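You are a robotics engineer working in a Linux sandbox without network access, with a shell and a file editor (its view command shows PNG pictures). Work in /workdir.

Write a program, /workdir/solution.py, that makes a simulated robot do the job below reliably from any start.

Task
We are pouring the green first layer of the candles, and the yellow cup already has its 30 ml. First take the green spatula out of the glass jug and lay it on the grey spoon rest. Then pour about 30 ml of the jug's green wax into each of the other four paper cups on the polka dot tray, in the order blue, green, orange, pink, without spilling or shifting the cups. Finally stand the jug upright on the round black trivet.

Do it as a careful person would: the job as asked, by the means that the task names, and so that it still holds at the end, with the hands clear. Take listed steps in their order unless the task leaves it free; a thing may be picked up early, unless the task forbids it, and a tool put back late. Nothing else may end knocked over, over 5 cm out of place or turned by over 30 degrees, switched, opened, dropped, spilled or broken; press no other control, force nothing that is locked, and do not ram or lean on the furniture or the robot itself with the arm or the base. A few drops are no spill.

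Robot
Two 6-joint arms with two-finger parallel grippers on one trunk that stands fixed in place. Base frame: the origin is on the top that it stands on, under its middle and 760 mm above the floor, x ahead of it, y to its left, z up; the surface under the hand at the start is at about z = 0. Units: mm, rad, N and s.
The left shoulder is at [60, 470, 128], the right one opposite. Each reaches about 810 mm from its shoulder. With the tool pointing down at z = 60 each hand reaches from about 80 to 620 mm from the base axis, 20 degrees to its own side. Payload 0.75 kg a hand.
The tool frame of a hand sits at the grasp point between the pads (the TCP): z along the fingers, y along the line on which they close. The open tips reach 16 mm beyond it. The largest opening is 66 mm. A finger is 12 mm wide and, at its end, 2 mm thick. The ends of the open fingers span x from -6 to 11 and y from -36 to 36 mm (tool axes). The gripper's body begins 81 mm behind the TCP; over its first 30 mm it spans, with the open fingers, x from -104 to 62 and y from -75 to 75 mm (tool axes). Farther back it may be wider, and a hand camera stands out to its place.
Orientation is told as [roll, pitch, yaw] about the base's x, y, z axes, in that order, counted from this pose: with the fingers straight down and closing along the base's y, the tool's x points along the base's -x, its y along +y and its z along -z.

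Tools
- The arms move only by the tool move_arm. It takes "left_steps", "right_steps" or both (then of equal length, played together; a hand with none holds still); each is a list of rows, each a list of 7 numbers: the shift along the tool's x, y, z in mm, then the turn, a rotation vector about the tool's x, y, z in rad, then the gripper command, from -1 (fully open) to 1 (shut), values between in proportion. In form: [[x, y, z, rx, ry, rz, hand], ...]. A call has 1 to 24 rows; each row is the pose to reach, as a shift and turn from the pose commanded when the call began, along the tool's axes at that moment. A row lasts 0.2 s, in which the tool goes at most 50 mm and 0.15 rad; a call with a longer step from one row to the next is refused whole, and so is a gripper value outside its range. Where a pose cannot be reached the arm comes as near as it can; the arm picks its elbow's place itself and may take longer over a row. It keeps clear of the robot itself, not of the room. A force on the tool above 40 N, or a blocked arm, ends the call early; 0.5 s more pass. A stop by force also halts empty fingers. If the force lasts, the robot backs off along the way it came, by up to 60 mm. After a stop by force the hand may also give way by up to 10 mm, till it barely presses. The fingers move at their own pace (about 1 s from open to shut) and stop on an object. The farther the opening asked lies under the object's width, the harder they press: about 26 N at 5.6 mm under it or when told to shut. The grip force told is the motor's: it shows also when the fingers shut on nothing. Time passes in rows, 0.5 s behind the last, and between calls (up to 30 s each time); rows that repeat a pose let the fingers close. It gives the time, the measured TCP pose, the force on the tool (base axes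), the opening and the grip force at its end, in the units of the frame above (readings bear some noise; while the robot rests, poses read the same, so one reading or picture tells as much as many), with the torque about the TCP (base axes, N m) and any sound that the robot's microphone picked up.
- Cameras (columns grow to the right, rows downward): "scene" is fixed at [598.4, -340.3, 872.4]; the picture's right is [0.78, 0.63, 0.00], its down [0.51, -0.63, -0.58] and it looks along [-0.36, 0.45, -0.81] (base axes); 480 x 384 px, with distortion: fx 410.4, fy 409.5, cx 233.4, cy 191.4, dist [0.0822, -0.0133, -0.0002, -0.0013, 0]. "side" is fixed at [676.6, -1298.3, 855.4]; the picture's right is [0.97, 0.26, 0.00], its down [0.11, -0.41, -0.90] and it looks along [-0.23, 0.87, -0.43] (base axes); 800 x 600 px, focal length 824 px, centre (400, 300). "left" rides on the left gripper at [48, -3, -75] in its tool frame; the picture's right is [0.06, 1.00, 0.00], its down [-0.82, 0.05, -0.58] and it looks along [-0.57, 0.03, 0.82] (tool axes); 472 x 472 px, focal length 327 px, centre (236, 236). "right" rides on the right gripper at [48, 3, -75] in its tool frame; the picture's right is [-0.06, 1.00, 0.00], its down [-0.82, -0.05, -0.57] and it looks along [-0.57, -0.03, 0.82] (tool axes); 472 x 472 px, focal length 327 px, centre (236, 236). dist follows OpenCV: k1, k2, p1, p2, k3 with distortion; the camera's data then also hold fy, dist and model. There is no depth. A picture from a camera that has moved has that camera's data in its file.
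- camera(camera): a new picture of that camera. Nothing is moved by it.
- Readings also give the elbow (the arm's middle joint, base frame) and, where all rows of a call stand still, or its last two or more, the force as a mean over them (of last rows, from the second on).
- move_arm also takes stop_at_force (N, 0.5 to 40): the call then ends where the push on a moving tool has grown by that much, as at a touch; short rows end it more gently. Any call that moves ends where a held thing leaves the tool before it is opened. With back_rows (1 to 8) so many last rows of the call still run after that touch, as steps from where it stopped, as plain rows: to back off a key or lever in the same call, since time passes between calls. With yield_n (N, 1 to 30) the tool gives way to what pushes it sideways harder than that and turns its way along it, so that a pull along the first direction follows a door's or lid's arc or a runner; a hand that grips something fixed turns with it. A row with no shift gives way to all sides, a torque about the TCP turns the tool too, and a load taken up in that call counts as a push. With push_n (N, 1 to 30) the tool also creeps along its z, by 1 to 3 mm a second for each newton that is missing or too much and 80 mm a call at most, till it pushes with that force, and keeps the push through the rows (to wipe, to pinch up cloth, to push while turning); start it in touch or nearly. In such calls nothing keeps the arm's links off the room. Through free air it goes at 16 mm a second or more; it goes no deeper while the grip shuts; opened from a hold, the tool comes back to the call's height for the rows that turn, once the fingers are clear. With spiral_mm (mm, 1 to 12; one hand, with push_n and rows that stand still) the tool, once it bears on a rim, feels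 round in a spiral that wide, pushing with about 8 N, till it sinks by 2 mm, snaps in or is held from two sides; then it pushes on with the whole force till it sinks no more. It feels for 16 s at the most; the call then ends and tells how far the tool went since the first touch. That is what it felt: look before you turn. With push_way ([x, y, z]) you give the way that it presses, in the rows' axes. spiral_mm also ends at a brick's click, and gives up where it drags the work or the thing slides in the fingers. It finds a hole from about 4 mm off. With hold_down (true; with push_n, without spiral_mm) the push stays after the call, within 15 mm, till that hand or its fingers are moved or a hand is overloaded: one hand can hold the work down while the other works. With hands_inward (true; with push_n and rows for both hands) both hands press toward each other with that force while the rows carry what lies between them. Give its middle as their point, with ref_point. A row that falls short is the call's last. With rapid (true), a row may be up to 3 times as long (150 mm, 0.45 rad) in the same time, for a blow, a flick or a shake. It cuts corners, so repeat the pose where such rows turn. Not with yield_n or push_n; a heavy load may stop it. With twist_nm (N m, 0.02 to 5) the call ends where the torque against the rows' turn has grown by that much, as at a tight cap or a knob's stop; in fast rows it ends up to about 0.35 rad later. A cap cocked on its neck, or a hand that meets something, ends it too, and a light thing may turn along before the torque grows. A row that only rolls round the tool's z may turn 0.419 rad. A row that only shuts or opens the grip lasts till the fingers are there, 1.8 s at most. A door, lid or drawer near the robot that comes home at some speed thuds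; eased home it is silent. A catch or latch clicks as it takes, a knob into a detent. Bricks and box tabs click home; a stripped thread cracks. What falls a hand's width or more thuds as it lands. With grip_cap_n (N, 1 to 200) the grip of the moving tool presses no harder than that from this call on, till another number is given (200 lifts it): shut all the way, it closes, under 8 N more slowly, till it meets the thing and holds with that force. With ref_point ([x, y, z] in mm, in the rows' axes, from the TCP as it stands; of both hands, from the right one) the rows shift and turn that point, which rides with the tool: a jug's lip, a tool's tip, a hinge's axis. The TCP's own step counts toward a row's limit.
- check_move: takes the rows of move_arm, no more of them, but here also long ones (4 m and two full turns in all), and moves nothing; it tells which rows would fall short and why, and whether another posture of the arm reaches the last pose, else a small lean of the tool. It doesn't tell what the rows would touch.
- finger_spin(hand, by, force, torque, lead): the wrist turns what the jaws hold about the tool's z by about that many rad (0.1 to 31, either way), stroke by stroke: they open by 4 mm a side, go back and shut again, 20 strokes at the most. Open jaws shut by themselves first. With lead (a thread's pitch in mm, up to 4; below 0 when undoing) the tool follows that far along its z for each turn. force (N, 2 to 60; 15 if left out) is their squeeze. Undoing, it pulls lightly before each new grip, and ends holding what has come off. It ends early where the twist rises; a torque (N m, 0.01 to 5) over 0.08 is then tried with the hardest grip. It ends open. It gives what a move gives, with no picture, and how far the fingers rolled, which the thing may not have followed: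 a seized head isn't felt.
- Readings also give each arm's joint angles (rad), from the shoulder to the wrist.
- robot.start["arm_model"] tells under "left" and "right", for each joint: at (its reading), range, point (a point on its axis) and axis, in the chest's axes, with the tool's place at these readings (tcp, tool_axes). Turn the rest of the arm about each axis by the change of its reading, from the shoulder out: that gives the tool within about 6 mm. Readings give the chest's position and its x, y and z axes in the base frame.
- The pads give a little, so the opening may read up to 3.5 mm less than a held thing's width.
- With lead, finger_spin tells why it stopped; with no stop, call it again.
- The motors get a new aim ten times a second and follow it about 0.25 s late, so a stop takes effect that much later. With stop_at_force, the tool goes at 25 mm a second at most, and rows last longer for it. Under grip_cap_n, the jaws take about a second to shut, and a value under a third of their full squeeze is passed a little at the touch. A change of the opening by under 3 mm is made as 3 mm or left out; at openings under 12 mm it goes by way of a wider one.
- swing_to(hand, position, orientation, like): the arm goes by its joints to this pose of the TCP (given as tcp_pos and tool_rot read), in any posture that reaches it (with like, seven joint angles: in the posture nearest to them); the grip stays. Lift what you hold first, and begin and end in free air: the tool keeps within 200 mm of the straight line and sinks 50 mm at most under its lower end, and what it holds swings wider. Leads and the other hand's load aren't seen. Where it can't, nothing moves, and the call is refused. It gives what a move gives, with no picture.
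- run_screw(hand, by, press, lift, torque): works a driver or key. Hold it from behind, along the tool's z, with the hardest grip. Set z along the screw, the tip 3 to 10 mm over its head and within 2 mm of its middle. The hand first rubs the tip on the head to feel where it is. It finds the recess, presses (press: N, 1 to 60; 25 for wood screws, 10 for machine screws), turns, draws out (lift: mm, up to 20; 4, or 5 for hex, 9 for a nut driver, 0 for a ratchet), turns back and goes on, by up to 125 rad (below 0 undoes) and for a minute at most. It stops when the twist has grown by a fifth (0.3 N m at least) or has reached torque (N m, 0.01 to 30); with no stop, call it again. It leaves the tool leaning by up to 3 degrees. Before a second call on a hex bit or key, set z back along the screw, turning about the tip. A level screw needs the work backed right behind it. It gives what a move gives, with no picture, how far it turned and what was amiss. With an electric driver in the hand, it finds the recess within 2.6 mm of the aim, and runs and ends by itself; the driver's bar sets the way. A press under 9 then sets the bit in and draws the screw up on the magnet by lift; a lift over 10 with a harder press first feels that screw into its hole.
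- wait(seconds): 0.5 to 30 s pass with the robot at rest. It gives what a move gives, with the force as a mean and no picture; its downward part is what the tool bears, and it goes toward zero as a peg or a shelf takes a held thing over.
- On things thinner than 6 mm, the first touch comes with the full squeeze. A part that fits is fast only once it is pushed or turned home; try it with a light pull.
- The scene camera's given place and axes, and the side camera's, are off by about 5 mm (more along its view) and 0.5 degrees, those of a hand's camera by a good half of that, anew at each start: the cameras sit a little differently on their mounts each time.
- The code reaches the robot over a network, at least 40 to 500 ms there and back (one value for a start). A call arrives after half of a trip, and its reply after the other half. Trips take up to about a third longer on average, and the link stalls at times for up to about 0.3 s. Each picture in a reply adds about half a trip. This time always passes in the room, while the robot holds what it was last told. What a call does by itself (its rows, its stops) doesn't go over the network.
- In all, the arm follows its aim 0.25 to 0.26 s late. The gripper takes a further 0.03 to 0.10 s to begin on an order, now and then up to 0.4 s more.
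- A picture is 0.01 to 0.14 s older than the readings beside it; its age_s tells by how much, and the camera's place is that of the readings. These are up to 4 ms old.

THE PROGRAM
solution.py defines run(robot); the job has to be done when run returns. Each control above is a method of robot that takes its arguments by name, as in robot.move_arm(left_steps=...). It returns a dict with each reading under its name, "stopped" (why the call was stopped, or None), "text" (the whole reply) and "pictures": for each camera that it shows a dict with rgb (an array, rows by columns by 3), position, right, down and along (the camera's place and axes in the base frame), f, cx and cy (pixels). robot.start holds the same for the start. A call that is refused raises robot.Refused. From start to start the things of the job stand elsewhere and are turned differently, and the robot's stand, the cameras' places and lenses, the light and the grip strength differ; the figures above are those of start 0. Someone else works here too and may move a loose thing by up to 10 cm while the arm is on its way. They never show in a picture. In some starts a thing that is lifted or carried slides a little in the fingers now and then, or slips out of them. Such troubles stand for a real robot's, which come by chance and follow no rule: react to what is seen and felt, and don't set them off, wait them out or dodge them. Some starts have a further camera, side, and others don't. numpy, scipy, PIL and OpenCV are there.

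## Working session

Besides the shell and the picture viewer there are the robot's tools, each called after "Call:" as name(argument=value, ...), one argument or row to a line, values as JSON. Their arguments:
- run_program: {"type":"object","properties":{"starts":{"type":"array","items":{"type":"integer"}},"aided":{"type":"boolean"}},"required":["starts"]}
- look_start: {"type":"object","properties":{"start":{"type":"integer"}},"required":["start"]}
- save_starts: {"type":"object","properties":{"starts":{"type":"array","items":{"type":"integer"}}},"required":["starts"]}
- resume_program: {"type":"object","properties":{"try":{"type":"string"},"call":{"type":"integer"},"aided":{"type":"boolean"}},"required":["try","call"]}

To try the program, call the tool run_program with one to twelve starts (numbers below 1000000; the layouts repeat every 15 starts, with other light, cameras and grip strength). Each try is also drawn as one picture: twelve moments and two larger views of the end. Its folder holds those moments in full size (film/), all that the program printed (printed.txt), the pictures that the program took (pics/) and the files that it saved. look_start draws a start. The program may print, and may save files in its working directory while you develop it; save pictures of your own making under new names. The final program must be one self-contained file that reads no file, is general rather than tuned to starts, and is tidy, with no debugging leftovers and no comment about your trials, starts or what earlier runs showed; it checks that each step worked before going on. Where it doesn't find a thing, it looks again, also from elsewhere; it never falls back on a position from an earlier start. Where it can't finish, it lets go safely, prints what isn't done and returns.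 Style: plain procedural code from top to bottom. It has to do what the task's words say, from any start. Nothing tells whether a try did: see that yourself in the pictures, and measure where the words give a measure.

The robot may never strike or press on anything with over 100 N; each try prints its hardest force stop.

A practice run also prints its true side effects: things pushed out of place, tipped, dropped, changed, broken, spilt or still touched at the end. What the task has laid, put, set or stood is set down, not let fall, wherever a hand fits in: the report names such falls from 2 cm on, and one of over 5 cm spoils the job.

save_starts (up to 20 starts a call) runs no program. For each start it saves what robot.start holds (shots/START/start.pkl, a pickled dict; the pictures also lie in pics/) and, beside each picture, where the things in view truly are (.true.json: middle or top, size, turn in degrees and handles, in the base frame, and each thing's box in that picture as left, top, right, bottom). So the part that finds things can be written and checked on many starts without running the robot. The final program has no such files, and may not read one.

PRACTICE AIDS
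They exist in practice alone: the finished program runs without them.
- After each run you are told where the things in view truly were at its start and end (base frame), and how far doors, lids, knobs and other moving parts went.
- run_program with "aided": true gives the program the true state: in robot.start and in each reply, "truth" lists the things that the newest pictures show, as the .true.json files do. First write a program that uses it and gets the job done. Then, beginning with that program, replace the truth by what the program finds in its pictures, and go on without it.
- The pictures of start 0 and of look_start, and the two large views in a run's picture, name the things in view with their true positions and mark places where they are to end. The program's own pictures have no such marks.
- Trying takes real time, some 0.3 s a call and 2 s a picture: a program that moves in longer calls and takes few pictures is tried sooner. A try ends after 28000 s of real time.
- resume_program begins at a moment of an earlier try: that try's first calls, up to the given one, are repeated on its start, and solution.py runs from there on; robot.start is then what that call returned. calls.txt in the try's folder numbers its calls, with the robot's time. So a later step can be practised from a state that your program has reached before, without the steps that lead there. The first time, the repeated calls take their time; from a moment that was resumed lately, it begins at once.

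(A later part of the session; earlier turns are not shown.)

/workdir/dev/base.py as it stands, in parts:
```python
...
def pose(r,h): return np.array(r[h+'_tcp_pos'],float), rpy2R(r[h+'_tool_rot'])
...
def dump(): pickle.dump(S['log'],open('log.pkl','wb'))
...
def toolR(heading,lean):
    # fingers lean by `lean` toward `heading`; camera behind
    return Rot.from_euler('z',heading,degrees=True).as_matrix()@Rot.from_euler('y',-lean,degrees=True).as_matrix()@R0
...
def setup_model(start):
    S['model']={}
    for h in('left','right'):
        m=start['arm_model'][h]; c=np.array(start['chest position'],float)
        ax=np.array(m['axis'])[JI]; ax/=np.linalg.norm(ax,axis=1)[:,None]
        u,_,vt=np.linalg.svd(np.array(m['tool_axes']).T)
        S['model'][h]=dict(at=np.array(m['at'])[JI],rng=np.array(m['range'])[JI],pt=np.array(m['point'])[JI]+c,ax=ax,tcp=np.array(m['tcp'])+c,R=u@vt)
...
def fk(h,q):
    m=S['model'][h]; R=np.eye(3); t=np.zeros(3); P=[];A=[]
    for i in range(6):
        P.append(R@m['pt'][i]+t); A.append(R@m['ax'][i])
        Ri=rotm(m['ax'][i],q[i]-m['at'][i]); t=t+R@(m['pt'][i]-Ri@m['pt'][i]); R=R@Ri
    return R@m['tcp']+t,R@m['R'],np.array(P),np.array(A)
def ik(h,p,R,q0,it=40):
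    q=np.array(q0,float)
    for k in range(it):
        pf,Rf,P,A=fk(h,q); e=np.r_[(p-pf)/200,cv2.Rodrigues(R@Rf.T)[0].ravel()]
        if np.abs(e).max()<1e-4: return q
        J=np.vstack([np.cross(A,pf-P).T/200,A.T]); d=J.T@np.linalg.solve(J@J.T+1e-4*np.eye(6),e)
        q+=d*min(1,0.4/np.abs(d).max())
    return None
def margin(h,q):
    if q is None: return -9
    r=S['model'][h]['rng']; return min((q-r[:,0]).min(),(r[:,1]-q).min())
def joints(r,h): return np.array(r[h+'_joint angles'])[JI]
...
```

View /workdir/view/a.png

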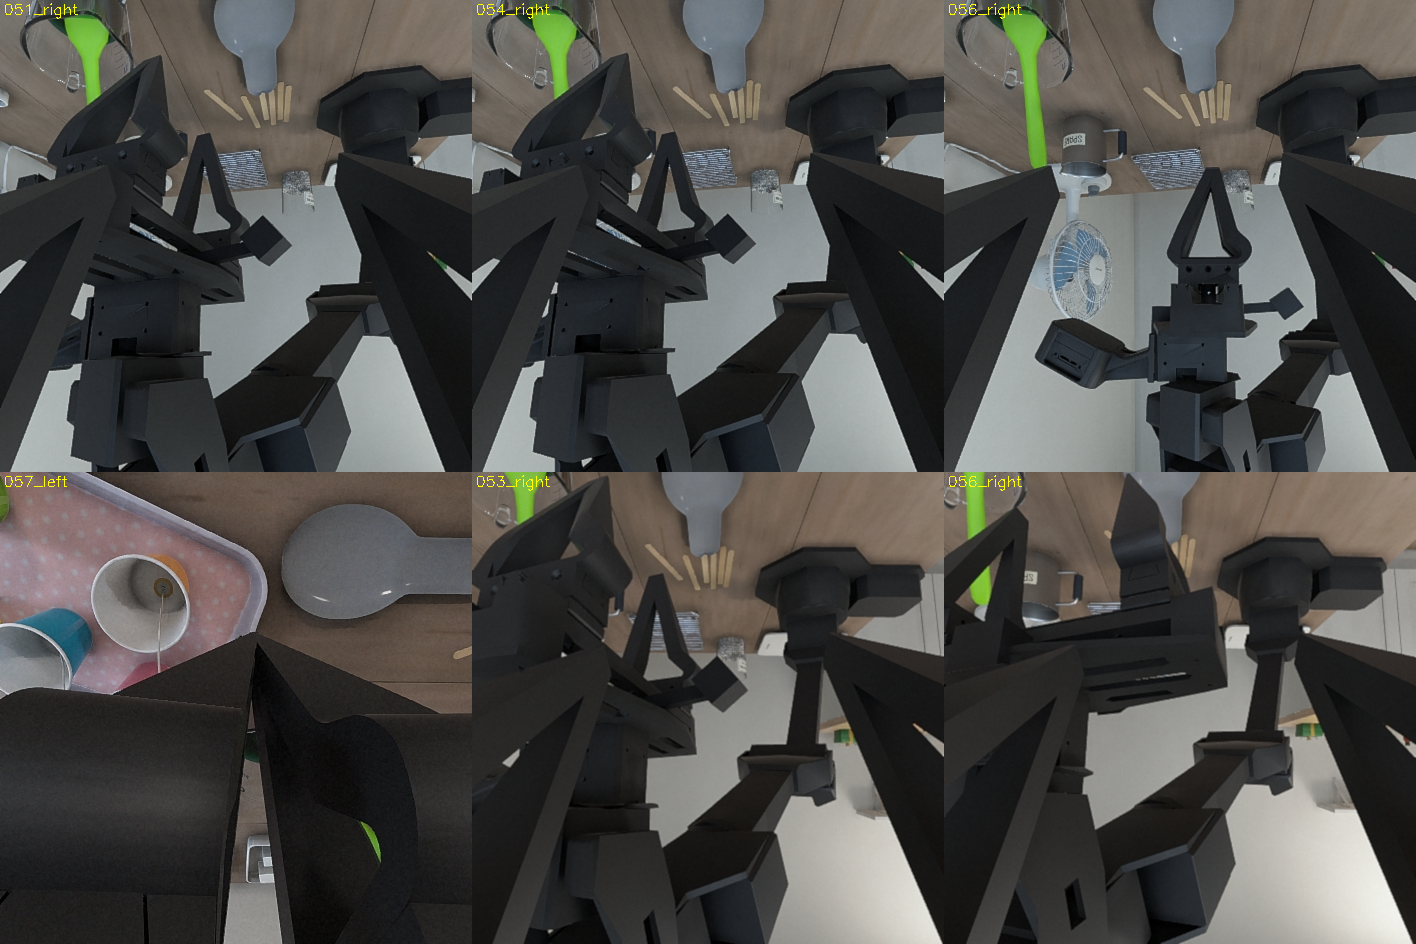

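```bash
cd /workdir; cat > dev/vis.py <<'E'
exec(open('/workdir/dev/base.py').read())
from scipy.optimize import least_squares
from scipy.ndimage import map_coordinates
def cam_of(pic): return np.array(pic['position'],float), ortho(np.array([pic['right'],pic['down'],pic['along']]).T)
def ortho(M):
    u,_,vt=np.linalg.svd(M); return u@vt
def proj(pic,P,cam=None):
    c,R=cam or cam_of(pic); X=(np.asarray(P,float)-c)@R; z=np.maximum(X[...,2],1); x=X[...,0]/z; y=X[...,1]/z
    if pic.get('dist') is not None:
        k1,k2,p1,p2,k3=pic['dist']; r2=np.minimum(x*x+y*y,1.5); g=1+k1*r2+k2*r2**2+k3*r2**3
        x,y=x*g+2*p1*x*y+p2*(r2+2*x*x),y*g+p1*(r2+2*y*y)+2*p2*x*y
    return np.stack([pic['cx']+pic['f']*x-0.5,pic['cy']+pic.get('fy',pic['f'])*y-0.5],-1)
def samp(img,uv): return map_coordinates(img,[uv[...,1],uv[...,0]],order=1,mode='constant')
def circle(c,r,z,n=48):
    a=np.arange(n)*2*np.pi/n; return np.stack([c[0]+r*np.cos(a),c[1]+r*np.sin(a),np.full(n,z)],1)
def shifted(cam,d):
    return cam[0]+d[:3], Rot.from_rotvec(d[3:]).as_matrix()@cam[1]
def draw(im,uv,col,s=1):
    for u,v in uv.reshape(-1,2):
        if abs(u)<5000 and abs(v)<5000: cv2.circle(im,(int(round((u+.5)*s-.5)),int(round((v+.5)*s-.5))),0 if s<2 else 1,col,-1)
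def big(pic,s=1): return cv2.resize(pic['rgb'][:,:,::-1],None,fx=s,fy=s,interpolation=cv2.INTER_CUBIC)
def tile(ims,cols):
    ims=list(ims)
    H=max(i.shape[0] for i in ims); W=max(i.shape[1] for i in ims)
    ims=[cv2.copyMakeBorder(i,0,H-i.shape[0],0,W-i.shape[1],0) for i in ims]
    while len(ims)%cols: ims.append(np.zeros_like(ims[0]))
    return np.vstack([np.hstack(ims[k:k+cols]) for k in range(0,len(ims),cols)])
E
cat > dev/t3.py <<'E'
exec(open('dev/vis.py').read())
import json
def ridge(pic):
    g=np.log(pic['rgb'].min(2).astype(np.float32)+12); g=cv2.GaussianBlur(g,(0,0),0.7)
    return np.clip(g-cv2.morphologyEx(g,cv2.MORPH_OPEN,cv2.getStructuringElement(cv2.MORPH_ELLIPSE,(7,7))),0,0.15),g
def fit(pic,cups):
    Rg,g=ridge(pic); cam=cam_of(pic); P=np.vstack([circle(c,34.8,84) for c in cups]); P2=np.vstack([circle(c,35.8,84) for c in cups])
    Rb=cv2.GaussianBlur(Rg,(0,0),1.5)-cv2.GaussianBlur(Rg,(0,0),6); best=(-1,)
    for roll in np.radians(np.arange(-6,6.1,2)):
      for dz in(-12,0,12):
        c2=shifted(cam,np.r_[cam[1][:,2]*dz,cam[1][:,2]*roll]); uv=np.round(proj(pic,P,c2)).astype(int)
        T=np.zeros((472,472),np.float32); ok=((uv>=0)&(uv<472)).all(1); T[uv[ok,1],uv[ok,0]]=1
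        m=cv2.matchTemplate(cv2.copyMakeBorder(Rb,50,50,50,50,0),T,cv2.TM_CCORR); _,v,_,l=cv2.minMaxLoc(m)
        if v>best[0]: best=(v,c2,np.array(l)-50)
    tgt=proj(pic,P,best[1])+best[2]; ok=((tgt>0)&(tgt<472)).all(1)
    prior=lambda d:np.r_[d[:3]/30,d[3:]/0.2]
    d=least_squares(lambda d:np.r_[(proj(pic,P[ok],shifted(cam,d))-tgt[ok]).ravel()/8,prior(d)*3],np.zeros(6),x_scale=[1,1,1,.003,.003,.003]).x
    for w in(6,5,4,3,2,2):
        c2=shifted(cam,d); uv=proj(pic,P,c2); T=np.vstack([np.roll(u,-1,0)-np.roll(u,1,0) for u in uv.reshape(-1,48,2)]); N=np.c_[T[:,1],-T[:,0]]; N/=np.linalg.norm(N,axis=1)[:,None]
        o=np.arange(-w,w+.01,.25); U=uv[:,None]+o[None,:,None]*N[:,None]
        s=samp(g,U)-0.5*(samp(g,U+2.5*N[:,None])+samp(g,U-2.5*N[:,None])); s2=samp(g,U)-np.maximum(samp(g,U+2.5*N[:,None]),samp(g,U-2.5*N[:,None])); s=s2
        k=s.argmax(1); ok=(s.max(1)>0.02)&((uv>8)&(uv<464)).all(1); tg=uv+o[k][:,None]*N
        res=least_squares(lambda d:np.r_[((proj(pic,P[ok],shifted(cam,d))-tg[ok])*N[ok]).sum(1),prior(d)],d,loss='soft_l1',f_scale=0.5,x_scale=[1,1,1,.003,.003,.003]); d=res.x
    cov=np.linalg.inv(res.jac.T@res.jac)
    return d,ok.sum(),np.median(np.abs(res.fun[:-6])),proj(pic,P,shifted(cam,d))[ok],cov
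out={}
for s in(0,3,7):
    L=pickle.load(open(f'runs/003_start{s}/log.pkl','rb')); T=json.load(open(f'shots/{s}/pics/000_scene.true.json'))['things']
    cups=[x['centre'] for x in T if x['name']=='wicked paper cup']; ims=[]; out[s]=[]
    for i,(tag,r,c) in enumerate(L):
        if tag=='move': last=r; continue
        h=list(r['pictures'])[0]
        if h=='side' or i<10 or 39<i<48: continue
        pic=r['pictures'][h]; d,n,e,uv,cov=fit(pic,cups); cam=cam_of(pic); c2=shifted(cam,d); p,R=pose(last,h)
        dR=Rot.from_rotvec(d[3:]).as_matrix(); dt=c2[0]+dR@(p-cam[0])-p
        out[s].append((h,joints(last,h),d,n,e,cov,cam,p,R,last,c))
        if s!=7: print(s,i,h[0],n,round(e,2),'cam',np.round(d[:3]).astype(int),'tcp',np.round(dt).astype(int),'rot',np.round(np.degrees(d[3:]),1),'tool',np.round(np.degrees(R.T@d[3:]),1),np.round(joints(last,h),1))
        im=big(pic); draw(im,uv,(0,0,255)); ims.append(im)
    cv2.imwrite(f'view/fit{s}.png',tile(ims[0:4]+ims[14:18],4))
pickle.dump(out,open('dev/calib.pkl','wb'))
E
python3 dev/t3.py
```

```text
0 11 l 185 0.73 cam [  9  -1 -10] tcp [  6  -2 -12] rot [ 0.2  1.6 -1.5] tool [0.8 1.6 1.4] [ 1.3 -0.   1.6 -0.2  1.4  0.9]
0 13 l 234 0.53 cam [-4 -2 -7] tcp [-8 -1 -5] rot [-1.1  1.2 -3.4] tool [ 0.9 -1.5  3.4] [ 0.5  0.6  0.4  0.2  2.2 -1.5]
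0 15 l 215 0.5 cam [-6 -3 -3] tcp [-9 -3  0] rot [-2.2  0.5 -2.4] tool [ 0.3 -2.   2.6] [ 0.4  0.4  1.2  0.4  1.7 -1.7]
0 17 l 213 0.54 cam [  5  -3 -10] tcp [  0  -6 -10] rot [-0.8  2.  -2.9] tool [2.  0.8 2.9] [ 1.  -0.1  1.4  0.   1.8  0.2]
0 19 l 225 0.54 cam [ 0 -6 -7] tcp [-5 -7 -6] rot [-0.9  1.7 -2.8] tool [ 2.  -0.8  2.6] [ 0.7 -0.   1.4  0.1  1.7 -0.8]
0 21 l 209 0.44 cam [ 6 -4 -4] tcp [ 2 -5 -6] rot [ 0.8  1.8 -2.1] tool [1.4 1.8 1.7] [ 1.3 -0.4  2.  -0.2  1.2  0.5]
0 23 l 205 0.92 cam [13  2 -5] tcp [ 7 -1 -6] rot [-1.   3.5 -3.4] tool [2.2 2.3 3.9] [1.1 0.4 0.7 0.1 2.1 0.5]
0 25 l 213 0.99 cam [ 5 -1 -8] tcp [ 0 -3 -9] rot [-0.9  2.6 -2.9] tool [2.1 0.7 3.3] [1.  0.4 0.9 0.  2.  0. ]
0 27 l 231 0.98 cam [-2  0 -9] tcp [-6  1 -7] rot [-0.4  2.3 -3. ] tool [ 1.3 -1.6  3.2] [ 0.9  0.5  0.7 -0.1  1.9 -1.4]
0 29 l 235 0.52 cam [-6  0 -7] tcp [-9  0 -4] rot [-1.7  1.2 -3. ] tool [ 0.2 -2.   3.1] [ 0.6  0.7  0.5  0.2  2.  -1.8]
0 31 l 227 0.74 cam [ 7 -3 -3] tcp [ 1 -4 -5] rot [-0.1  3.  -2.7] tool [2.4 1.6 2.7] [1.1 0.  1.4 0.  1.7 0.2]
0 33 l 222 0.77 cam [-2 -3 -9] tcp [-7 -3 -7] rot [-1.2  1.8 -2.9] tool [ 1.5 -1.7  2.8] [ 0.7  0.5  0.8  0.1  1.8 -1.3]
0 35 l 233 0.51 cam [-5 -1 -7] tcp [-9  0 -5] rot [-1.4  1.3 -3.3] tool [ 0.8 -1.7  3.3] [ 0.6  0.8  0.3  0.2  2.1 -1.5]
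0 37 l 191 0.87 cam [11 -2 -8] tcp [ 3 -3 -9] rot [-0.   4.  -3.1] tool [3.5 0.7 3.6] [ 1.   0.7  0.5 -0.1  2.  -0.4]
0 50 r 180 0.81 cam [ 0  9 -6] tcp [ 2 10 -4] rot [ 1.7 -1.5 -0.3] tool [ 0.1 -2.2  0.3] [ 1.1 -0.   1.6 -0.   1.4  0.2]
0 52 r 214 0.47 cam [-3 14 -8] tcp [ 0 15 -5] rot [ 1.6 -2.2 -0.6] tool [ 0.5 -2.7  0.6] [ 1.3 -0.3  2.  -0.1  1.3  0.6]
0 54 r 199 0.5 cam [-14   6  -8] tcp [-9  8 -8] rot [ 0.7 -3.1 -1.8] tool [3.2 0.4 1.7] [ 0.6  0.2  1.   0.   1.9 -1.3]
0 56 r 210 0.47 cam [-12   6  -4] tcp [-7  7 -5] rot [-0.1 -2.5 -2. ] tool [2.4 1.4 1.6] [ 0.5  0.3  1.1  0.2  1.8 -1.6]
0 58 r 222 0.5 cam [-3 12 -9] tcp [ 0 13 -6] rot [ 1.6 -2.2 -0.9] tool [ 0.5 -2.7  0.8] [ 1.3 -0.2  1.7 -0.1  1.5  0.6]
0 60 r 170 0.97 cam [ 2  5 -5] tcp [ 4  7 -4] rot [ 2.  -0.7 -0.5] tool [-0.7 -2.   0.5] [ 1.1  0.3  1.2 -0.   1.7  0.2]
0 62 r 222 1.03 cam [ -8  10 -10] tcp [-3 11 -9] rot [ 0.6 -2.8 -1.1] tool [ 2.1 -1.5  1.7] [ 1.   0.5  0.8 -0.1  2.1 -0.2]
0 64 r 147 0.73 cam [-15   6  -1] tcp [-9  7 -2] rot [ 0.2 -3.3 -2. ] tool [3.  1.3 2. ] [ 0.7  0.8  0.4  0.   2.  -1.3]
0 66 r 194 0.75 cam [-14   5  -9] tcp [-9  7 -9] rot [ 1.2 -3.2 -1.7] tool [3.5 0.2 1.6] [ 0.8  0.3  1.   0.   1.9 -1.2]
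0 68 r 177 1.29 cam [ 0  8 -7] tcp [ 2  9 -6] rot [ 0.8 -1.3 -1.1] tool [-0.6 -1.5  1.1] [1.1 0.5 0.9 0.2 2.  0.8]
0 70 r 154 0.86 cam [ 3 11 -7] tcp [ 5 11 -5] rot [ 0.7 -1.5 -1.3] tool [-0.4 -1.6  1.4] [ 1.1  0.3  1.  -0.   1.8  0.9]
0 72 r 186 0.79 cam [-2 10 -9] tcp [ 1 11 -6] rot [ 1.7 -2.4 -0.4] tool [-0.7 -2.9  0.6] [ 1.3  0.1  1.5 -0.2  1.4  1. ]
0 74 r 206 0.77 cam [-6 10 -7] tcp [-2 11 -6] rot [ 0.5 -2.4 -1.2] tool [ 2.3 -1.1  1.2] [ 0.9  0.1  1.4  0.   1.6 -0.5]
0 76 r 195 0.77 cam [-1 10 -8] tcp [ 1 11 -5] rot [ 1.6 -2.1 -0.4] tool [-0.6 -2.5  0.7] [ 1.3  0.1  1.5 -0.2  1.5  1. ]
3 11 l 155 0.7 cam [-4  1  6] tcp [-5  4  4] rot [0.2 1.6 2.2] tool [-0.   1.6 -2.2] [ 1.3 -0.   1.6 -0.2  1.4  0.9]
3 13 l 219 0.51 cam [-1  9  5] tcp [0 7 5] rot [-0.7  0.2  1.5] tool [-0.4 -0.8 -1.4] [ 0.5  0.6  0.4  0.2  2.2 -1.5]
3 15 l 204 0.49 cam [0 9 5] tcp [2 7 6] rot [-0.6  0.6  2. ] tool [-0.6 -1.  -1.9] [ 0.4  0.4  1.2  0.4  1.7 -1.7]
3 17 l 174 0.51 cam [1 6 5] tcp [0 6 4] rot [-0.6  1.7  1.3] tool [ 1.6  0.7 -1.3] [ 1.  -0.1  1.4 -0.   1.8  0.2]
3 19 l 217 0.52 cam [-1  6  3] tcp [0 5 4] rot [-0.7  1.1  1.6] tool [ 1.  -0.7 -1.7] [ 0.7  0.   1.4  0.1  1.7 -0.8]
3 21 l 189 0.47 cam [-3  6  6] tcp [-4  8  4] rot [-0.3  2.1  1.9] tool [ 1.   1.2 -2.3] [ 1.3 -0.4  2.  -0.2  1.3  0.5]
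3 23 l 173 0.76 cam [4 7 8] tcp [2 7 7] rot [-0.5  1.9  1.2] tool [ 1.7  1.3 -0.9] [1.1 0.4 0.8 0.1 2.1 0.5]
3 25 l 194 0.79 cam [ 8  4 11] tcp [ 4  5 10] rot [0.1 2.7 1.3] tool [ 2.4  1.6 -0.9] [1.  0.4 0.9 0.  2.  0. ]
3 27 l 216 0.96 cam [-3  8  7] tcp [-1  6  7] rot [-0.7 -0.5  1.7] tool [-0.7 -0.3 -1.8] [ 0.9  0.6  0.7 -0.1  1.9 -1.4]
3 29 l 225 0.52 cam [3 8 3] tcp [3 6 5] rot [-0.7  0.9  1.6] tool [-0.3 -1.2 -1.6] [ 0.6  0.7  0.5  0.2  2.  -1.8]
3 31 l 229 0.75 cam [-1  6  6] tcp [-2  6  6] rot [-0.3  1.3  1.7] tool [ 1.3  0.5 -1.7] [1.1 0.1 1.4 0.  1.7 0.2]
3 33 l 192 0.75 cam [-1  7  8] tcp [0 6 8] rot [-0.3  0.6  1.8] tool [ 0.2 -0.5 -1.8] [ 0.7  0.5  0.8  0.1  1.8 -1.3]
3 35 l 210 0.74 cam [1 9 6] tcp [2 7 6] rot [-0.4  0.6  1.5] tool [-0.  -0.8 -1.4] [ 0.6  0.8  0.3  0.2  2.1 -1.5]
3 37 l 174 1.03 cam [-1  8  4] tcp [-1  7  5] rot [-0.8  0.8  1.3] tool [ 1.1 -0.4 -1.2] [ 1.   0.7  0.5 -0.1  2.1 -0.4]
3 50 r 188 0.74 cam [ 5  2 -2] tcp [ 3  4 -1] rot [ 0.3 -1.3  3.9] tool [ 0.1 -1.  -4. ] [ 1.1  0.   1.6 -0.   1.3  0.2]
3 52 r 194 0.28 cam [ 5  1 -1] tcp [3 5 0] rot [ 0.2 -1.1  3.9] tool [-0.3 -0.9 -3.9] [ 1.3 -0.3  2.  -0.1  1.3  0.5]
3 54 r 223 0.26 cam [ 0  5 -3] tcp [-1  5 -3] rot [ 0.7 -1.3  3.5] tool [ 1.3 -0.1 -3.6] [ 0.7  0.3  0.9  0.1  1.9 -1.3]
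3 56 r 204 0.26 cam [ 0  6 -3] tcp [-2  5 -3] rot [ 1.  -1.6  3.3] tool [ 1.1  0.2 -3.7] [ 0.5  0.4  1.   0.2  1.8 -1.6]
3 58 r 203 0.49 cam [ 7 -1 -2] tcp [ 4  3 -1] rot [ 0.5 -0.9  4.1] tool [-0.5 -1.  -4.1] [ 1.3 -0.2  1.7 -0.1  1.5  0.5]
3 60 r 179 0.77 cam [ 3  1 -3] tcp [ 2  4 -2] rot [ 0.7 -1.   3.8] tool [ 0.3 -1.1 -3.8] [1.1 0.3 1.1 0.  1.7 0.2]
3 62 r 210 0.99 cam [ 5  2 -2] tcp [ 2  4 -2] rot [0.8 0.3 3.9] tool [ 0.4 -0.7 -3.9] [ 1.1  0.6  0.7 -0.1  2.1 -0.3]
3 64 r 163 0.53 cam [-1  4 -1] tcp [-2  4 -1] rot [ 0.9 -1.3  3.4] tool [ 1.7 -0.3 -3.4] [ 0.8  0.8  0.2 -0.   2.1 -1.1]
3 66 r 177 0.75 cam [ 5  4 -4] tcp [ 2  4 -3] rot [ 1.1 -0.3  3.8] tool [ 0.8 -0.8 -3.8] [ 1.   0.4  0.8 -0.   2.  -0.9]
3 68 r 192 0.95 cam [5 4 0] tcp [3 6 0] rot [0.1 0.3 3.6] tool [ 0.5  0.1 -3.6] [1.2 0.7 0.4 0.1 2.2 0.6]
3 70 r 187 0.87 cam [ 6 -2  0] tcp [4 2 0] rot [0.5 0.1 3.9] tool [-0.5 -0.2 -3.8] [ 1.2  0.5  0.8 -0.   1.9  0.7]
3 72 r 174 0.52 cam [ 5  0 -1] tcp [4 3 0] rot [ 0.  -0.9  4. ] tool [-0.4 -0.9 -4. ] [ 1.3  0.1  1.5 -0.2  1.4  0.7]
3 74 r 173 0.79 cam [ 4  3 -4] tcp [ 2  4 -3] rot [ 1.2 -0.8  3.8] tool [ 0.9 -1.  -3.9] [ 0.9  0.3  1.1  0.   1.7 -0.7]
3 76 r 187 0.71 cam [ 5 -1 -2] tcp [ 4  3 -1] rot [ 0.3 -0.9  4.1] tool [-0.4 -1.  -4. ] [ 1.3  0.1  1.4 -0.2  1.4  0.6]
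```

View /workdir/view/fit3.png

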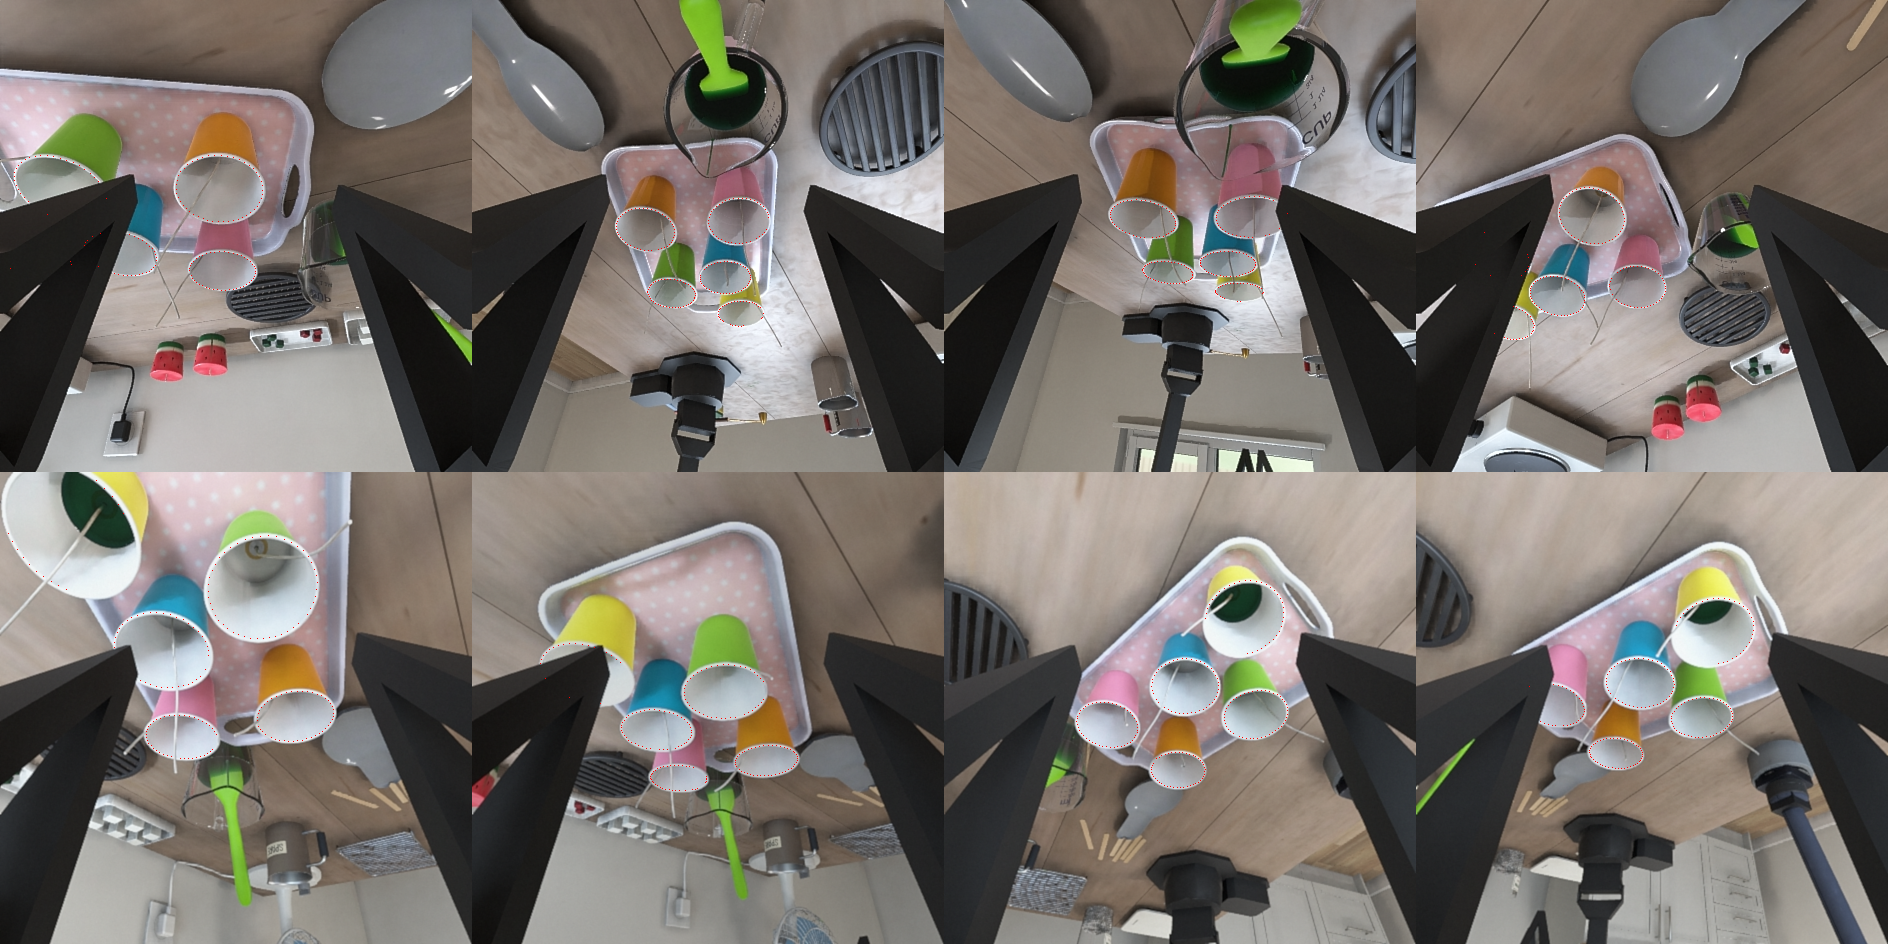

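```bash
cd /workdir; cat > dev/t4.py <<'E'
exec(open('dev/vis.py').read())
D=pickle.load(open('dev/calib.pkl','rb'))
np.set_printoptions(linewidth=200,suppress=True,precision=1)
for s in D:
  st=pickle.load(open(f'shots/{s}/start.pkl','rb')); setup_model(st)
  for h in('left','right'):
    V=[v for v in D[s] if v[0]==h and v[3]>165]
    def pred(x,v):
        q=v[1]; p0,Ra,P,A=fk(h,q); c,Rc=v[6]
        dq=x[:6]; w=A.T@dq; t=(np.cross(A,c-P)*dq[:,None]).sum(0)
        return np.r_[t+Ra@x[6:9],w+Ra@x[9:12]]
    def f(x):
        r=[]
        for v in V:
            C=v[5]*0.5**2*4+np.diag([.7,.7,.7,.002,.002,.002])**2
            r.append(np.linalg.cholesky(np.linalg.inv(C)).T@(pred(x,v)-v[2]))
        return np.r_[np.concatenate(r),x[:6]/0.04,x[6:9]/2.5,x[9:12]/0.005]
    res=least_squares(f,np.zeros(12),loss='soft_l1'); x=res.x
    E=np.array([v[2]-pred(x,v) for v in V]); E[:,3:]=np.degrees(E[:,3:])
    print(s,h,'dq',np.degrees(x[:6]),'mount',x[6:9],np.degrees(x[9:12]),'rms',np.sqrt((E**2).mean(0)),'chi',np.sqrt(np.mean(res.fun**2)).round(2))
E
python3 dev/t4.py
```

```text
0 left dq [-1.  -0.1  0.1  2.1  0.7 -3.3] mount [-7.4 -2.4  7.3] [0.2 0.1 0.1] rms [2.1 0.6 2.  0.2 0.5 0.2] chi 0.95
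0 right dq [ 1.1 -0.4  0.8 -1.4 -2.2  2. ] mount [-4.8  5.   5.7] [ 0.4 -0.2 -0. ] rms [3.6 2.7 2.  0.5 0.7 0.3] chi 1.16
3 left dq [-0.8 -0.5  0.4  1.3  0.2  1.1] mount [ 2.9  0.4 -3.2] [ 0.   0.3 -0. ] rms [3.3 1.2 2.1 0.2 0.6 0.2] chi 0.85
3 right dq [ 0.3 -0.4  0.1 -0.3 -0.8 -3.6] mount [-3.5 -1.4  3.6] [ 0.   0.1 -0. ] rms [1.3 1.7 1.6 0.4 0.3 0.1] chi 0.7
7 left dq [ 0.2  0.2 -0.2 -1.1  0.2 -0.1] mount [-1.8  0.1  1.2] [ 0.4  0.3 -0. ] rms [3.3 0.8 1.8 0.1 0.6 0.2] chi 0.77
7 right dq [ 1.4 -0.3  0.3 -3.4 -0.6 -1.4] mount [-4.2 -0.8 -0. ] [-0.2  0.3 -0. ] rms [1.6 0.9 1.1 0.2 0.2 0.2] chi 0.7
```

```bash
cd /workdir; cat > dev/ba0.py <<'E'
exec(open('dev/vis.py').read())
import json
np.set_printoptions(linewidth=200,suppress=True,precision=1)
def camx(v,x):
    P,A,Ra,c,Rc=v['P'],v['A'],v['R'],*v['cam']
    p1,R1,_,_=fk(v['h'],v['q']+x[:6]); p0,R0_,_,_=fk(v['h'],v['q'])
    dR=R1@R0_.T
    return p1+dR@(c-p0)+R1@x[6:9], Rot.from_rotvec(R1@x[9:12]).as_matrix()@dR@Rc
res_all={}
for s in(0,3,7):
    st=pickle.load(open(f'shots/{s}/start.pkl','rb')); setup_model(st)
    L=pickle.load(open(f'runs/003_start{s}/log.pkl','rb')); T=json.load(open(f'shots/{s}/pics/000_scene.true.json'))['things']
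    cups=[x['centre'] for x in T if x['name']=='wicked paper cup']; D=pickle.load(open('dev/calib.pkl','rb'))[s]; k=0; V=[]
    for i,(tag,r,c) in enumerate(L):
        if tag=='move': last=r; continue
        h=list(r['pictures'])[0]
        if h=='side': continue
        pic=r['pictures'][h]; q=joints(last,h); p,R,P,A=fk(h,q); v=dict(h=h,pic=pic,q=q,P=P,A=A,R=R,cam=cam_of(pic),i=i,obs=None); V.append(v)
        if i<10 or 39<i<48: continue
        d=D[k][2]; k+=1
        # outer edge against the coloured wall and ridge elsewhere
        g=cv2.GaussianBlur(np.log(pic['rgb'].min(2).astype(np.float32)+12),(0,0),0.6)
        Pp=np.vstack([circle(c,35.6,84) for c in cups]); c2=shifted(v['cam'],d); uv=proj(pic,Pp,c2)
        Tn=np.vstack([np.roll(u,-1,0)-np.roll(u,1,0) for u in uv.reshape(-1,48,2)]); N=np.c_[Tn[:,1],-Tn[:,0]]; N/=np.linalg.norm(N,axis=1)[:,None]
        ctr=np.repeat(uv.reshape(-1,48,2).mean(1),48,0); N*=np.sign(((uv-ctr)*N).sum(1))[:,None]
        o=np.arange(-2.5,2.51,.1); U=uv[:,None]+o[None,:,None]*N[:,None]
        gl=cv2.GaussianBlur(pic['rgb'].min(2).astype(np.float32),(0,0),0.6)
        sc=samp(gl,U-0.7*N[:,None])-samp(gl,U+0.7*N[:,None]); kk=sc.argmax(1); ok=(sc.max(1)>12)&(kk>0)&(kk<len(o)-1)&((uv>8)&(uv<464)).all(1)
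        v['obs']=(np.flatnonzero(ok),(uv+o[kk][:,None]*N)[ok],N[ok])
    for h in('left','right'):
        W=[v for v in V if v['h']==h and v['obs'] is not None]
        def f(x):
            Pp=np.vstack([circle(c[:2]+x[14+2*j:16+2*j],36+x[12],84+x[13]) for j,c in enumerate(np.array(cups))])
            r=[((proj(v['pic'],Pp[v['obs'][0]],camx(v,x))-v['obs'][1])*v['obs'][2]).sum(1)/3 for v in W]
            return np.r_[np.concatenate(r),x[:6]/0.04,x[6:9]/2.5,x[9:12]/0.005,x[12]/2,x[13]/1,x[14:]/0.3]
        res=least_squares(f,np.zeros(24),loss='soft_l1',f_scale=0.2,x_scale='jac'); x=res.x
        print(s,h,'dq',np.degrees(x[:6]),'mount',x[6:9],np.degrees(x[9:12]),'r,z',x[12:14],'med px',np.median(np.abs(res.fun[:-24]*3)).round(2))
        res_all[s,h]=x
        for v in V:
            if v['h']==h: v['true']=camx(v,x)
    res_all[s]=V
pickle.dump(res_all,open('dev/ba0.pkl','wb'))
E
python3 dev/ba0.py
cat > dev/t5.py <<'E'
exec(open('dev/vis.py').read())
B=pickle.load(open('dev/ba0.pkl','rb'))
def warp(v,o,ex,ey,x0,x1,y0,y1,s=3):
    X,Y=np.meshgrid(np.arange(x0,x1,1/s),np.arange(y1,y0,-1/s)); P=np.array(o)+X[...,None]*ex+Y[...,None]*ey
    uv=proj(v['pic'],P,v['true']).astype(np.float32); im=cv2.remap(v['pic']['rgb'][:,:,::-1],uv[...,0],uv[...,1],cv2.INTER_CUBIC)
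    im=cv2.convertScaleAbs(im,alpha=1.4)
    for gx in range(x0,x1,20):
        for gy in range(y0,y1+1,20): cv2.circle(im,(int((gx-x0)*s),int((y1-gy)*s)),2 if gx==0 or gy==0 else 1,(0,255,255) if gx==0 or gy==0 else (0,0,255),-1)
    return im
a=np.radians(-132); ex=np.array([np.cos(a),np.sin(a),0]); ey=np.array([-np.sin(a),np.cos(a),0]); ez=np.array([0,0,1.])
ims=[]
for s in(7,3):
    V={v['i']:v for v in B[s]}
    ims+=[warp(V[6],[448,171,0],ex,ez,-80,80,-20,120),warp(V[4],[448,171,0],ex,ez,-80,80,-20,120),warp(V[13],[448,171,98],ex,ey,-80,80,-60,80)]
cv2.imwrite('view/a.png',tile(ims,3))
E
python3 dev/t5.py
```

```text
0 left dq [-1.1  0.  -0.   2.   0.9 -3.1] mount [-5.1 -4.   4. ] [0.  0.2 0. ] r,z [ 1.6 -0.2] med px 0.34
0 right dq [ 0.9  0.3 -0.2 -1.2 -1.6  1.4] mount [-3.3  3.7  2.5] [ 0.4  0.  -0. ] r,z [ 1.6 -0.4] med px 0.27
3 left dq [-0.6 -0.2  0.   1.2  0.4  1.5] mount [ 6.2 -0.6 -7. ] [-0.2  0.2 -0. ] r,z [ 1.7 -0.2] med px 0.31
3 right dq [ 0.4 -0.2  0.1 -0.3 -0.7 -3.7] mount [-2.2 -2.5  1.3] [-0.1  0.4 -0. ] r,z [ 1.8 -2.2] med px 0.28
7 left dq [ 0.3  0.2 -0.2 -1.2  0.2  0.1] mount [ 1.  -1.1  0.1] [0.2 0.3 0. ] r,z [ 2.  -1.6] med px 0.35
7 right dq [ 1.4  0.1 -0.1 -3.3 -0.3 -1.6] mount [-1.8 -1.  -2.4] [-0.1  0.4 -0. ] r,z [ 1.8 -1.1] med px 0.26
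```

View /workdir/view/a.png

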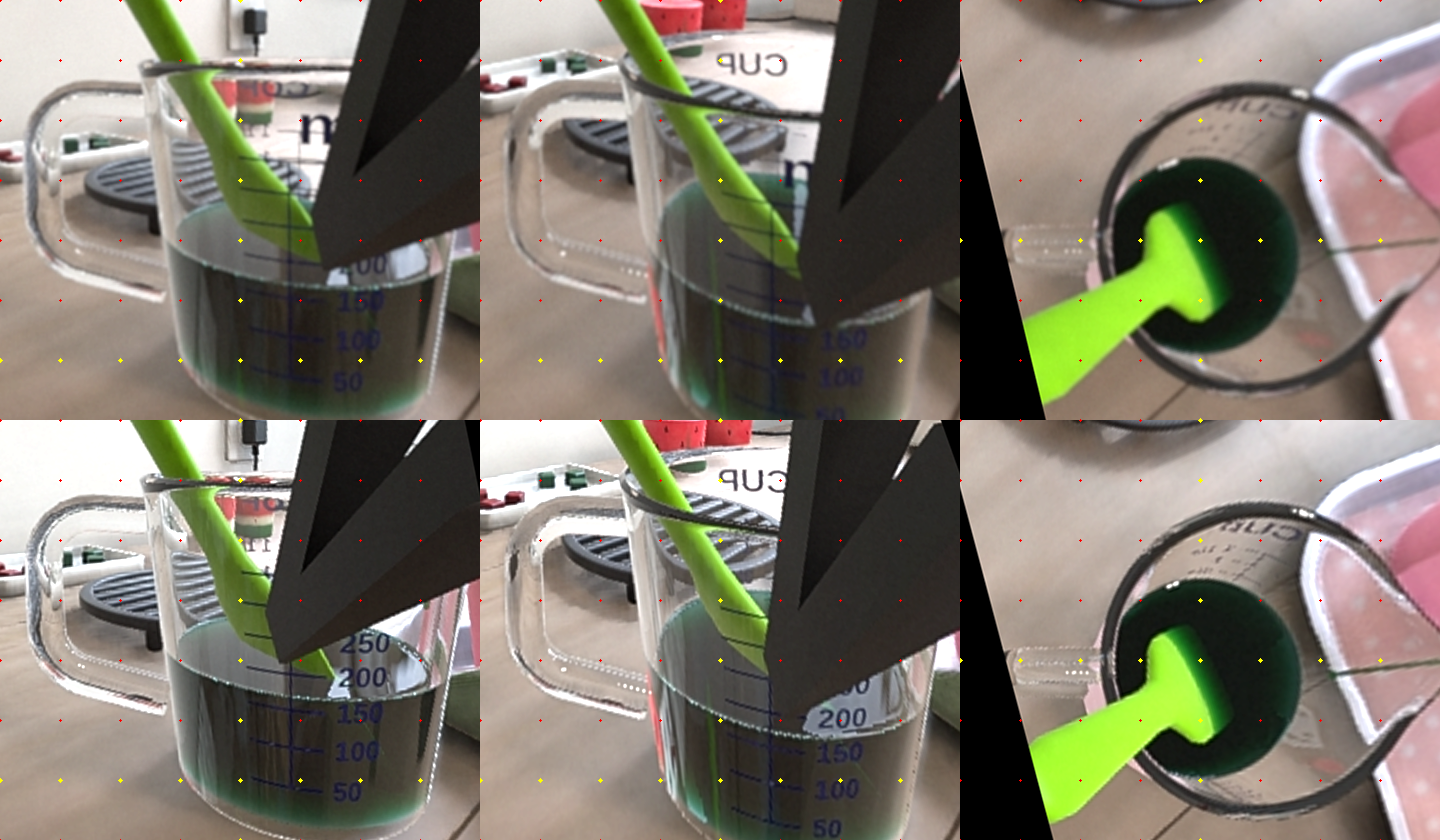

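```bash
cd /workdir; cat > dev/t6.py <<'E'
exec(open('dev/vis.py').read())
st=pickle.load(open('shots/0/start.pkl','rb')); setup_model(st); h='left'
def Rz(d): return Rot.from_euler('z',d,degrees=True).as_matrix()
def Ry(d): return Rot.from_euler('y',d,degrees=True).as_matrix()
def solve(p,R):
    best=(-9,None)
    q1=-np.arctan2(p[1]-470,p[0]-60)
    for q0 in([q1,0.3,1.0,0,1.2,0],[q1,0.3,1.0,0,1.2,2],[q1,0.3,1.0,0,1.2,-2]):
        q=ik(h,p,R,q0,25)
        if q is not None:
            q[5]=(q[5]+np.pi)%(2*np.pi)-np.pi
            m=min(margin(h,q),1.3-q[0],q[2]-0.1)
            if m>best[0]: best=(m,q)
            break
    return best
lip=np.array([63,0,98.])
for lam in(0,20,35,50,60):
    g=np.array([-80,0,68.]); Rg=toolR(0,lam)
    Rj=Rz(-132); m,q=solve(np.array([435,157,0])+Rj@g,Rj@Rg); m2,_=solve(np.array([435,157,100])+Rj@g,Rj@Rg)
    print('lean',lam,'grasp',round(m,2),round(m2,2),np.round(q,2) if q is not None else None)
    hs=range(-180,180,15)
    print('   %-10s'%'heading',' '.join('%4d'%x for x in hs))
    for name,c in[('blue',(333,-59)),('green',(246,-58)),('green',(208,-102)),('orange',(285,60)),('pink',(391,28)),('trivet',(580,40))]:
        row=[]
        for hd in hs:
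            ms=[]
            for tilt in((40,75) if name!='trivet' else (0,)):
                Rj=Rz(hd)@Ry(tilt)
                if name=='trivet': o=np.array([*c,50.])
                else: o=np.array([*c,140.])-Rz(hd)@[15,0,0]-Rj@lip
                ms.append(solve(o+Rj@g,Rj@Rg)[0])
            row.append('%4.1f'%min(ms) if min(ms)>0.05 else '   .')
        print('   %-10s'%name,' '.join(row))
E
python3 dev/t6.py
```

```text
lean 0 grasp 0.66 0.61 [ 0.53  0.56  1.29 -0.    1.29 -1.77]
   heading    -180 -165 -150 -135 -120 -105  -90  -75  -60  -45  -30  -15    0   15   30   45   60   75   90  105  120  135  150  165
   blue          .    .    .    .    .    .    .    .    .    .    .    .    .    .    .    .    .    .    .    .    .    .    .    .
   green         .    .    .    .    .    .    .    .    .    .    .    .    .    .    .    .    .    .    .    .    .    .    .    .
   green         .    .    .    .    .    .    .    .    .    .    .    .    .    .    .    .    .    .    .    .    .    .    .    .
   orange        .    .    .    .    .    .    .    .    .    .    .    .    .  0.2    .  0.2  0.2  0.2  0.2  0.2    .  0.1  0.1    .
   pink          .    .    .    .    .    .    .    .    .    .    .    .    .    .    .  0.3    .    .    .    .    .    .    .    .
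   trivet        .    .    .    .    .    .    .    .    .    .    .    .    .    .    .    .    .    .    .    .    .    .    .    .
lean 20 grasp 0.59 0.48 [ 0.4   0.64  1.2   0.33  1.43 -1.97]
   heading    -180 -165 -150 -135 -120 -105  -90  -75  -60  -45  -30  -15    0   15   30   45   60   75   90  105  120  135  150  165
   blue          .    .    .    .    .    .    .    .    .    .    .    .    .    .    .    .    .    .    .    .    .    .    .    .
   green         .    .    .    .    .    .    .    .    .    .    .    .    .    .    .    .    .    .    .    .    .    .    .    .
   green         .    .    .    .    .    .    .    .    .    .    .    .    .    .    .    .    .    .    .    .    .    .    .    .
   orange      0.1  0.1  0.1    .    .    .    .    .    .    .    .    .    .    .  0.1  0.1  0.1  0.1  0.2  0.1    .  0.1  0.1  0.1
   pink          .    .    .    .    .    .    .    .    .    .    .    .    .    .    .    .    .    .    .    .    .    .    .    .
   trivet        .    .    .    .    .    .    .  0.4  0.5  0.6  0.6  0.5  0.3    .    .    .    .    .    .    .    .    .    .    .
lean 35 grasp 0.5 0.38 [ 0.32  0.73  1.12  0.55  1.57 -2.06]
   heading    -180 -165 -150 -135 -120 -105  -90  -75  -60  -45  -30  -15    0   15   30   45   60   75   90  105  120  135  150  165
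   blue          .    .    .    .    .    .    .    .    .    .    .    .    .    .    .    .    .    .    .    .    .    .    .    .
   green         .    .    .    .    .    .    .    .    .    .    .    .    .    .    .    .    .    .    .    .    .    .    .    .
   green         .    .    .    .    .    .    .    .    .    .    .    .    .    .    .    .    .    .    .    .    .    .    .    .
   orange        .  0.1  0.1  0.1  0.1    .    .    .    .    .    .    .    .    .    .    .    .    .    .    .    .    .    .    .
   pink          .    .    .    .    .    .    .    .    .    .    .    .    .    .    .    .    .    .    .    .    .    .    .    .
   trivet        .    .    .    .    .    .  0.3  0.6  0.7  0.6  0.5  0.4  0.4  0.2    .    .    .    .    .    .    .    .    .    .
lean 50 grasp 0.39 0.29 [ 0.26  0.84  1.04  0.76  1.72 -2.11]
   heading    -180 -165 -150 -135 -120 -105  -90  -75  -60  -45  -30  -15    0   15   30   45   60   75   90  105  120  135  150  165
   blue          .    .    .    .    .    .    .    .    .    .    .    .    .    .    .    .    .    .    .    .    .    .    .    .
   green         .    .    .    .    .    .    .    .    .    .    .    .    .    .    .    .    .    .    .    .    .    .    .    .
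   green         .    .    .    .    .    .    .    .    .    .    .    .    .    .    .    .    .    .    .    .    .    .    .    .
   orange        .    .  0.2  0.2  0.2  0.1    .    .    .    .    .    .    .    .    .    .    .    .    .    .    .    .    .    .
   pink          .    .    .    .    .    .    .    .    .    .    .    .    .    .    .    .    .    .    .    .    .    .    .    .
   trivet        .    .    .    .    .    .  0.4  0.6  0.7  0.7  0.5  0.4  0.3  0.3    .    .    .    .    .    .    .    .    .    .
lean 60 grasp 0.31 0.24 [ 0.23  0.92  0.98  0.89  1.81 -2.12]
   heading    -180 -165 -150 -135 -120 -105  -90  -75  -60  -45  -30  -15    0   15   30   45   60   75   90  105  120  135  150  165
   blue          .    .    .    .    .    .    .    .    .    .    .    .    .    .    .    .    .    .    .    .    .    .    .    .
   green         .    .    .    .    .    .    .    .    .    .    .    .    .    .    .    .    .    .    .    .    .    .    .    .
   green         .    .    .    .    .    .    .    .    .    .    .    .    .    .    .    .    .    .    .    .    .    .    .    .
   orange        .    .  0.3  0.3  0.3  0.2  0.2  0.2  0.1    .    .    .    .    .    .    .    .    .    .    .    .    .    .    .
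   pink          .    .    .    .    .    .    .    .    .    .    .    .    .    .    .    .    .    .    .    .    .    .    .    .
   trivet        .    .    .    .    .    .  0.4  0.6  0.8  0.7  0.5  0.4  0.3  0.2    .    .    .    .    .    .    .    .    .    .
```

```bash
cd /workdir; cat > dev/t7.py <<'E'
exec(open('dev/vis.py').read())
np.set_printoptions(linewidth=200,suppress=True,precision=2)
for s in(0,3,7):
    st=pickle.load(open(f'shots/{s}/start.pkl','rb')); setup_model(st)
    L=pickle.load(open(f'runs/003_start{s}/log.pkl','rb')); q0=joints(st,'left')
    for tag,r,c in L[1:10]:
        if tag!='move': continue
        q=joints(r,'left'); qc=ik('left',*c['left'],q)
        print(s,'dq',np.degrees(q-q0).round(0),'err',np.degrees(q-qc)); q0=q
E
python3 dev/t7.py
```

```text
0 dq [-20.  -1.  23.   2. -32. -62.] err [ 0.57 -0.55 -0.4  -0.13  0.46  0.87]
0 dq [ -3.   0.  21.  13. -38. -13.] err [ 0.    0.4  -0.96  0.05  1.12  0.12]
0 dq [ -2.   0.  12.  51. -18. -52.] err [ 0.04 -0.94 -0.55 -1.43  0.8   1.91]
0 dq [ -8.   4. -17. -35.  28.  14.] err [ 0.01 -0.73  0.46  0.52  0.2  -0.22]
0 dq [ 11. -11. -15. -26.  37.  31.] err [-0.93  1.04  0.79  0.69 -0.77 -0.76]
3 dq [ -9.   2.  19.   2. -32. -51.] err [ 0.16 -0.79 -0.35 -0.13  0.54  0.28]
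3 dq [ -2.   0.  21.  13. -39. -13.] err [ 0.1   0.23 -0.24 -0.08  0.34  0.23]
3 dq [ -2.   0.  11.  52. -18. -53.] err [-0.12 -0.69 -0.5  -0.44  0.64  0.35]
3 dq [ -8.   4. -16. -36.  28.  16.] err [ 0.22 -0.61  0.61  0.03 -0.11  0.12]
3 dq [ 11. -11. -15. -25.  38.  31.] err [-0.38  1.14  0.84  0.35 -0.51 -0.38]
7 dq [-20.  -1.  22.   3. -32. -63.] err [-0.11 -0.49 -0.51  0.26  0.33  0.01]
7 dq [ -2.   0.  21.  13. -38. -13.] err [ 0.12  0.43 -0.69  0.38  0.71 -0.28]
7 dq [ -2.   0.  11.  51. -18. -52.] err [ 0.2  -0.56 -0.75 -1.18  0.52  1.47]
7 dq [ -8.   4. -16. -34.  29.  14.] err [-0.04 -0.42  0.39  0.97  0.31 -0.51]
7 dq [ 11. -12. -15. -26.  37.  32.] err [-0.41  1.22  0.68  0.69 -0.66 -0.35]
```

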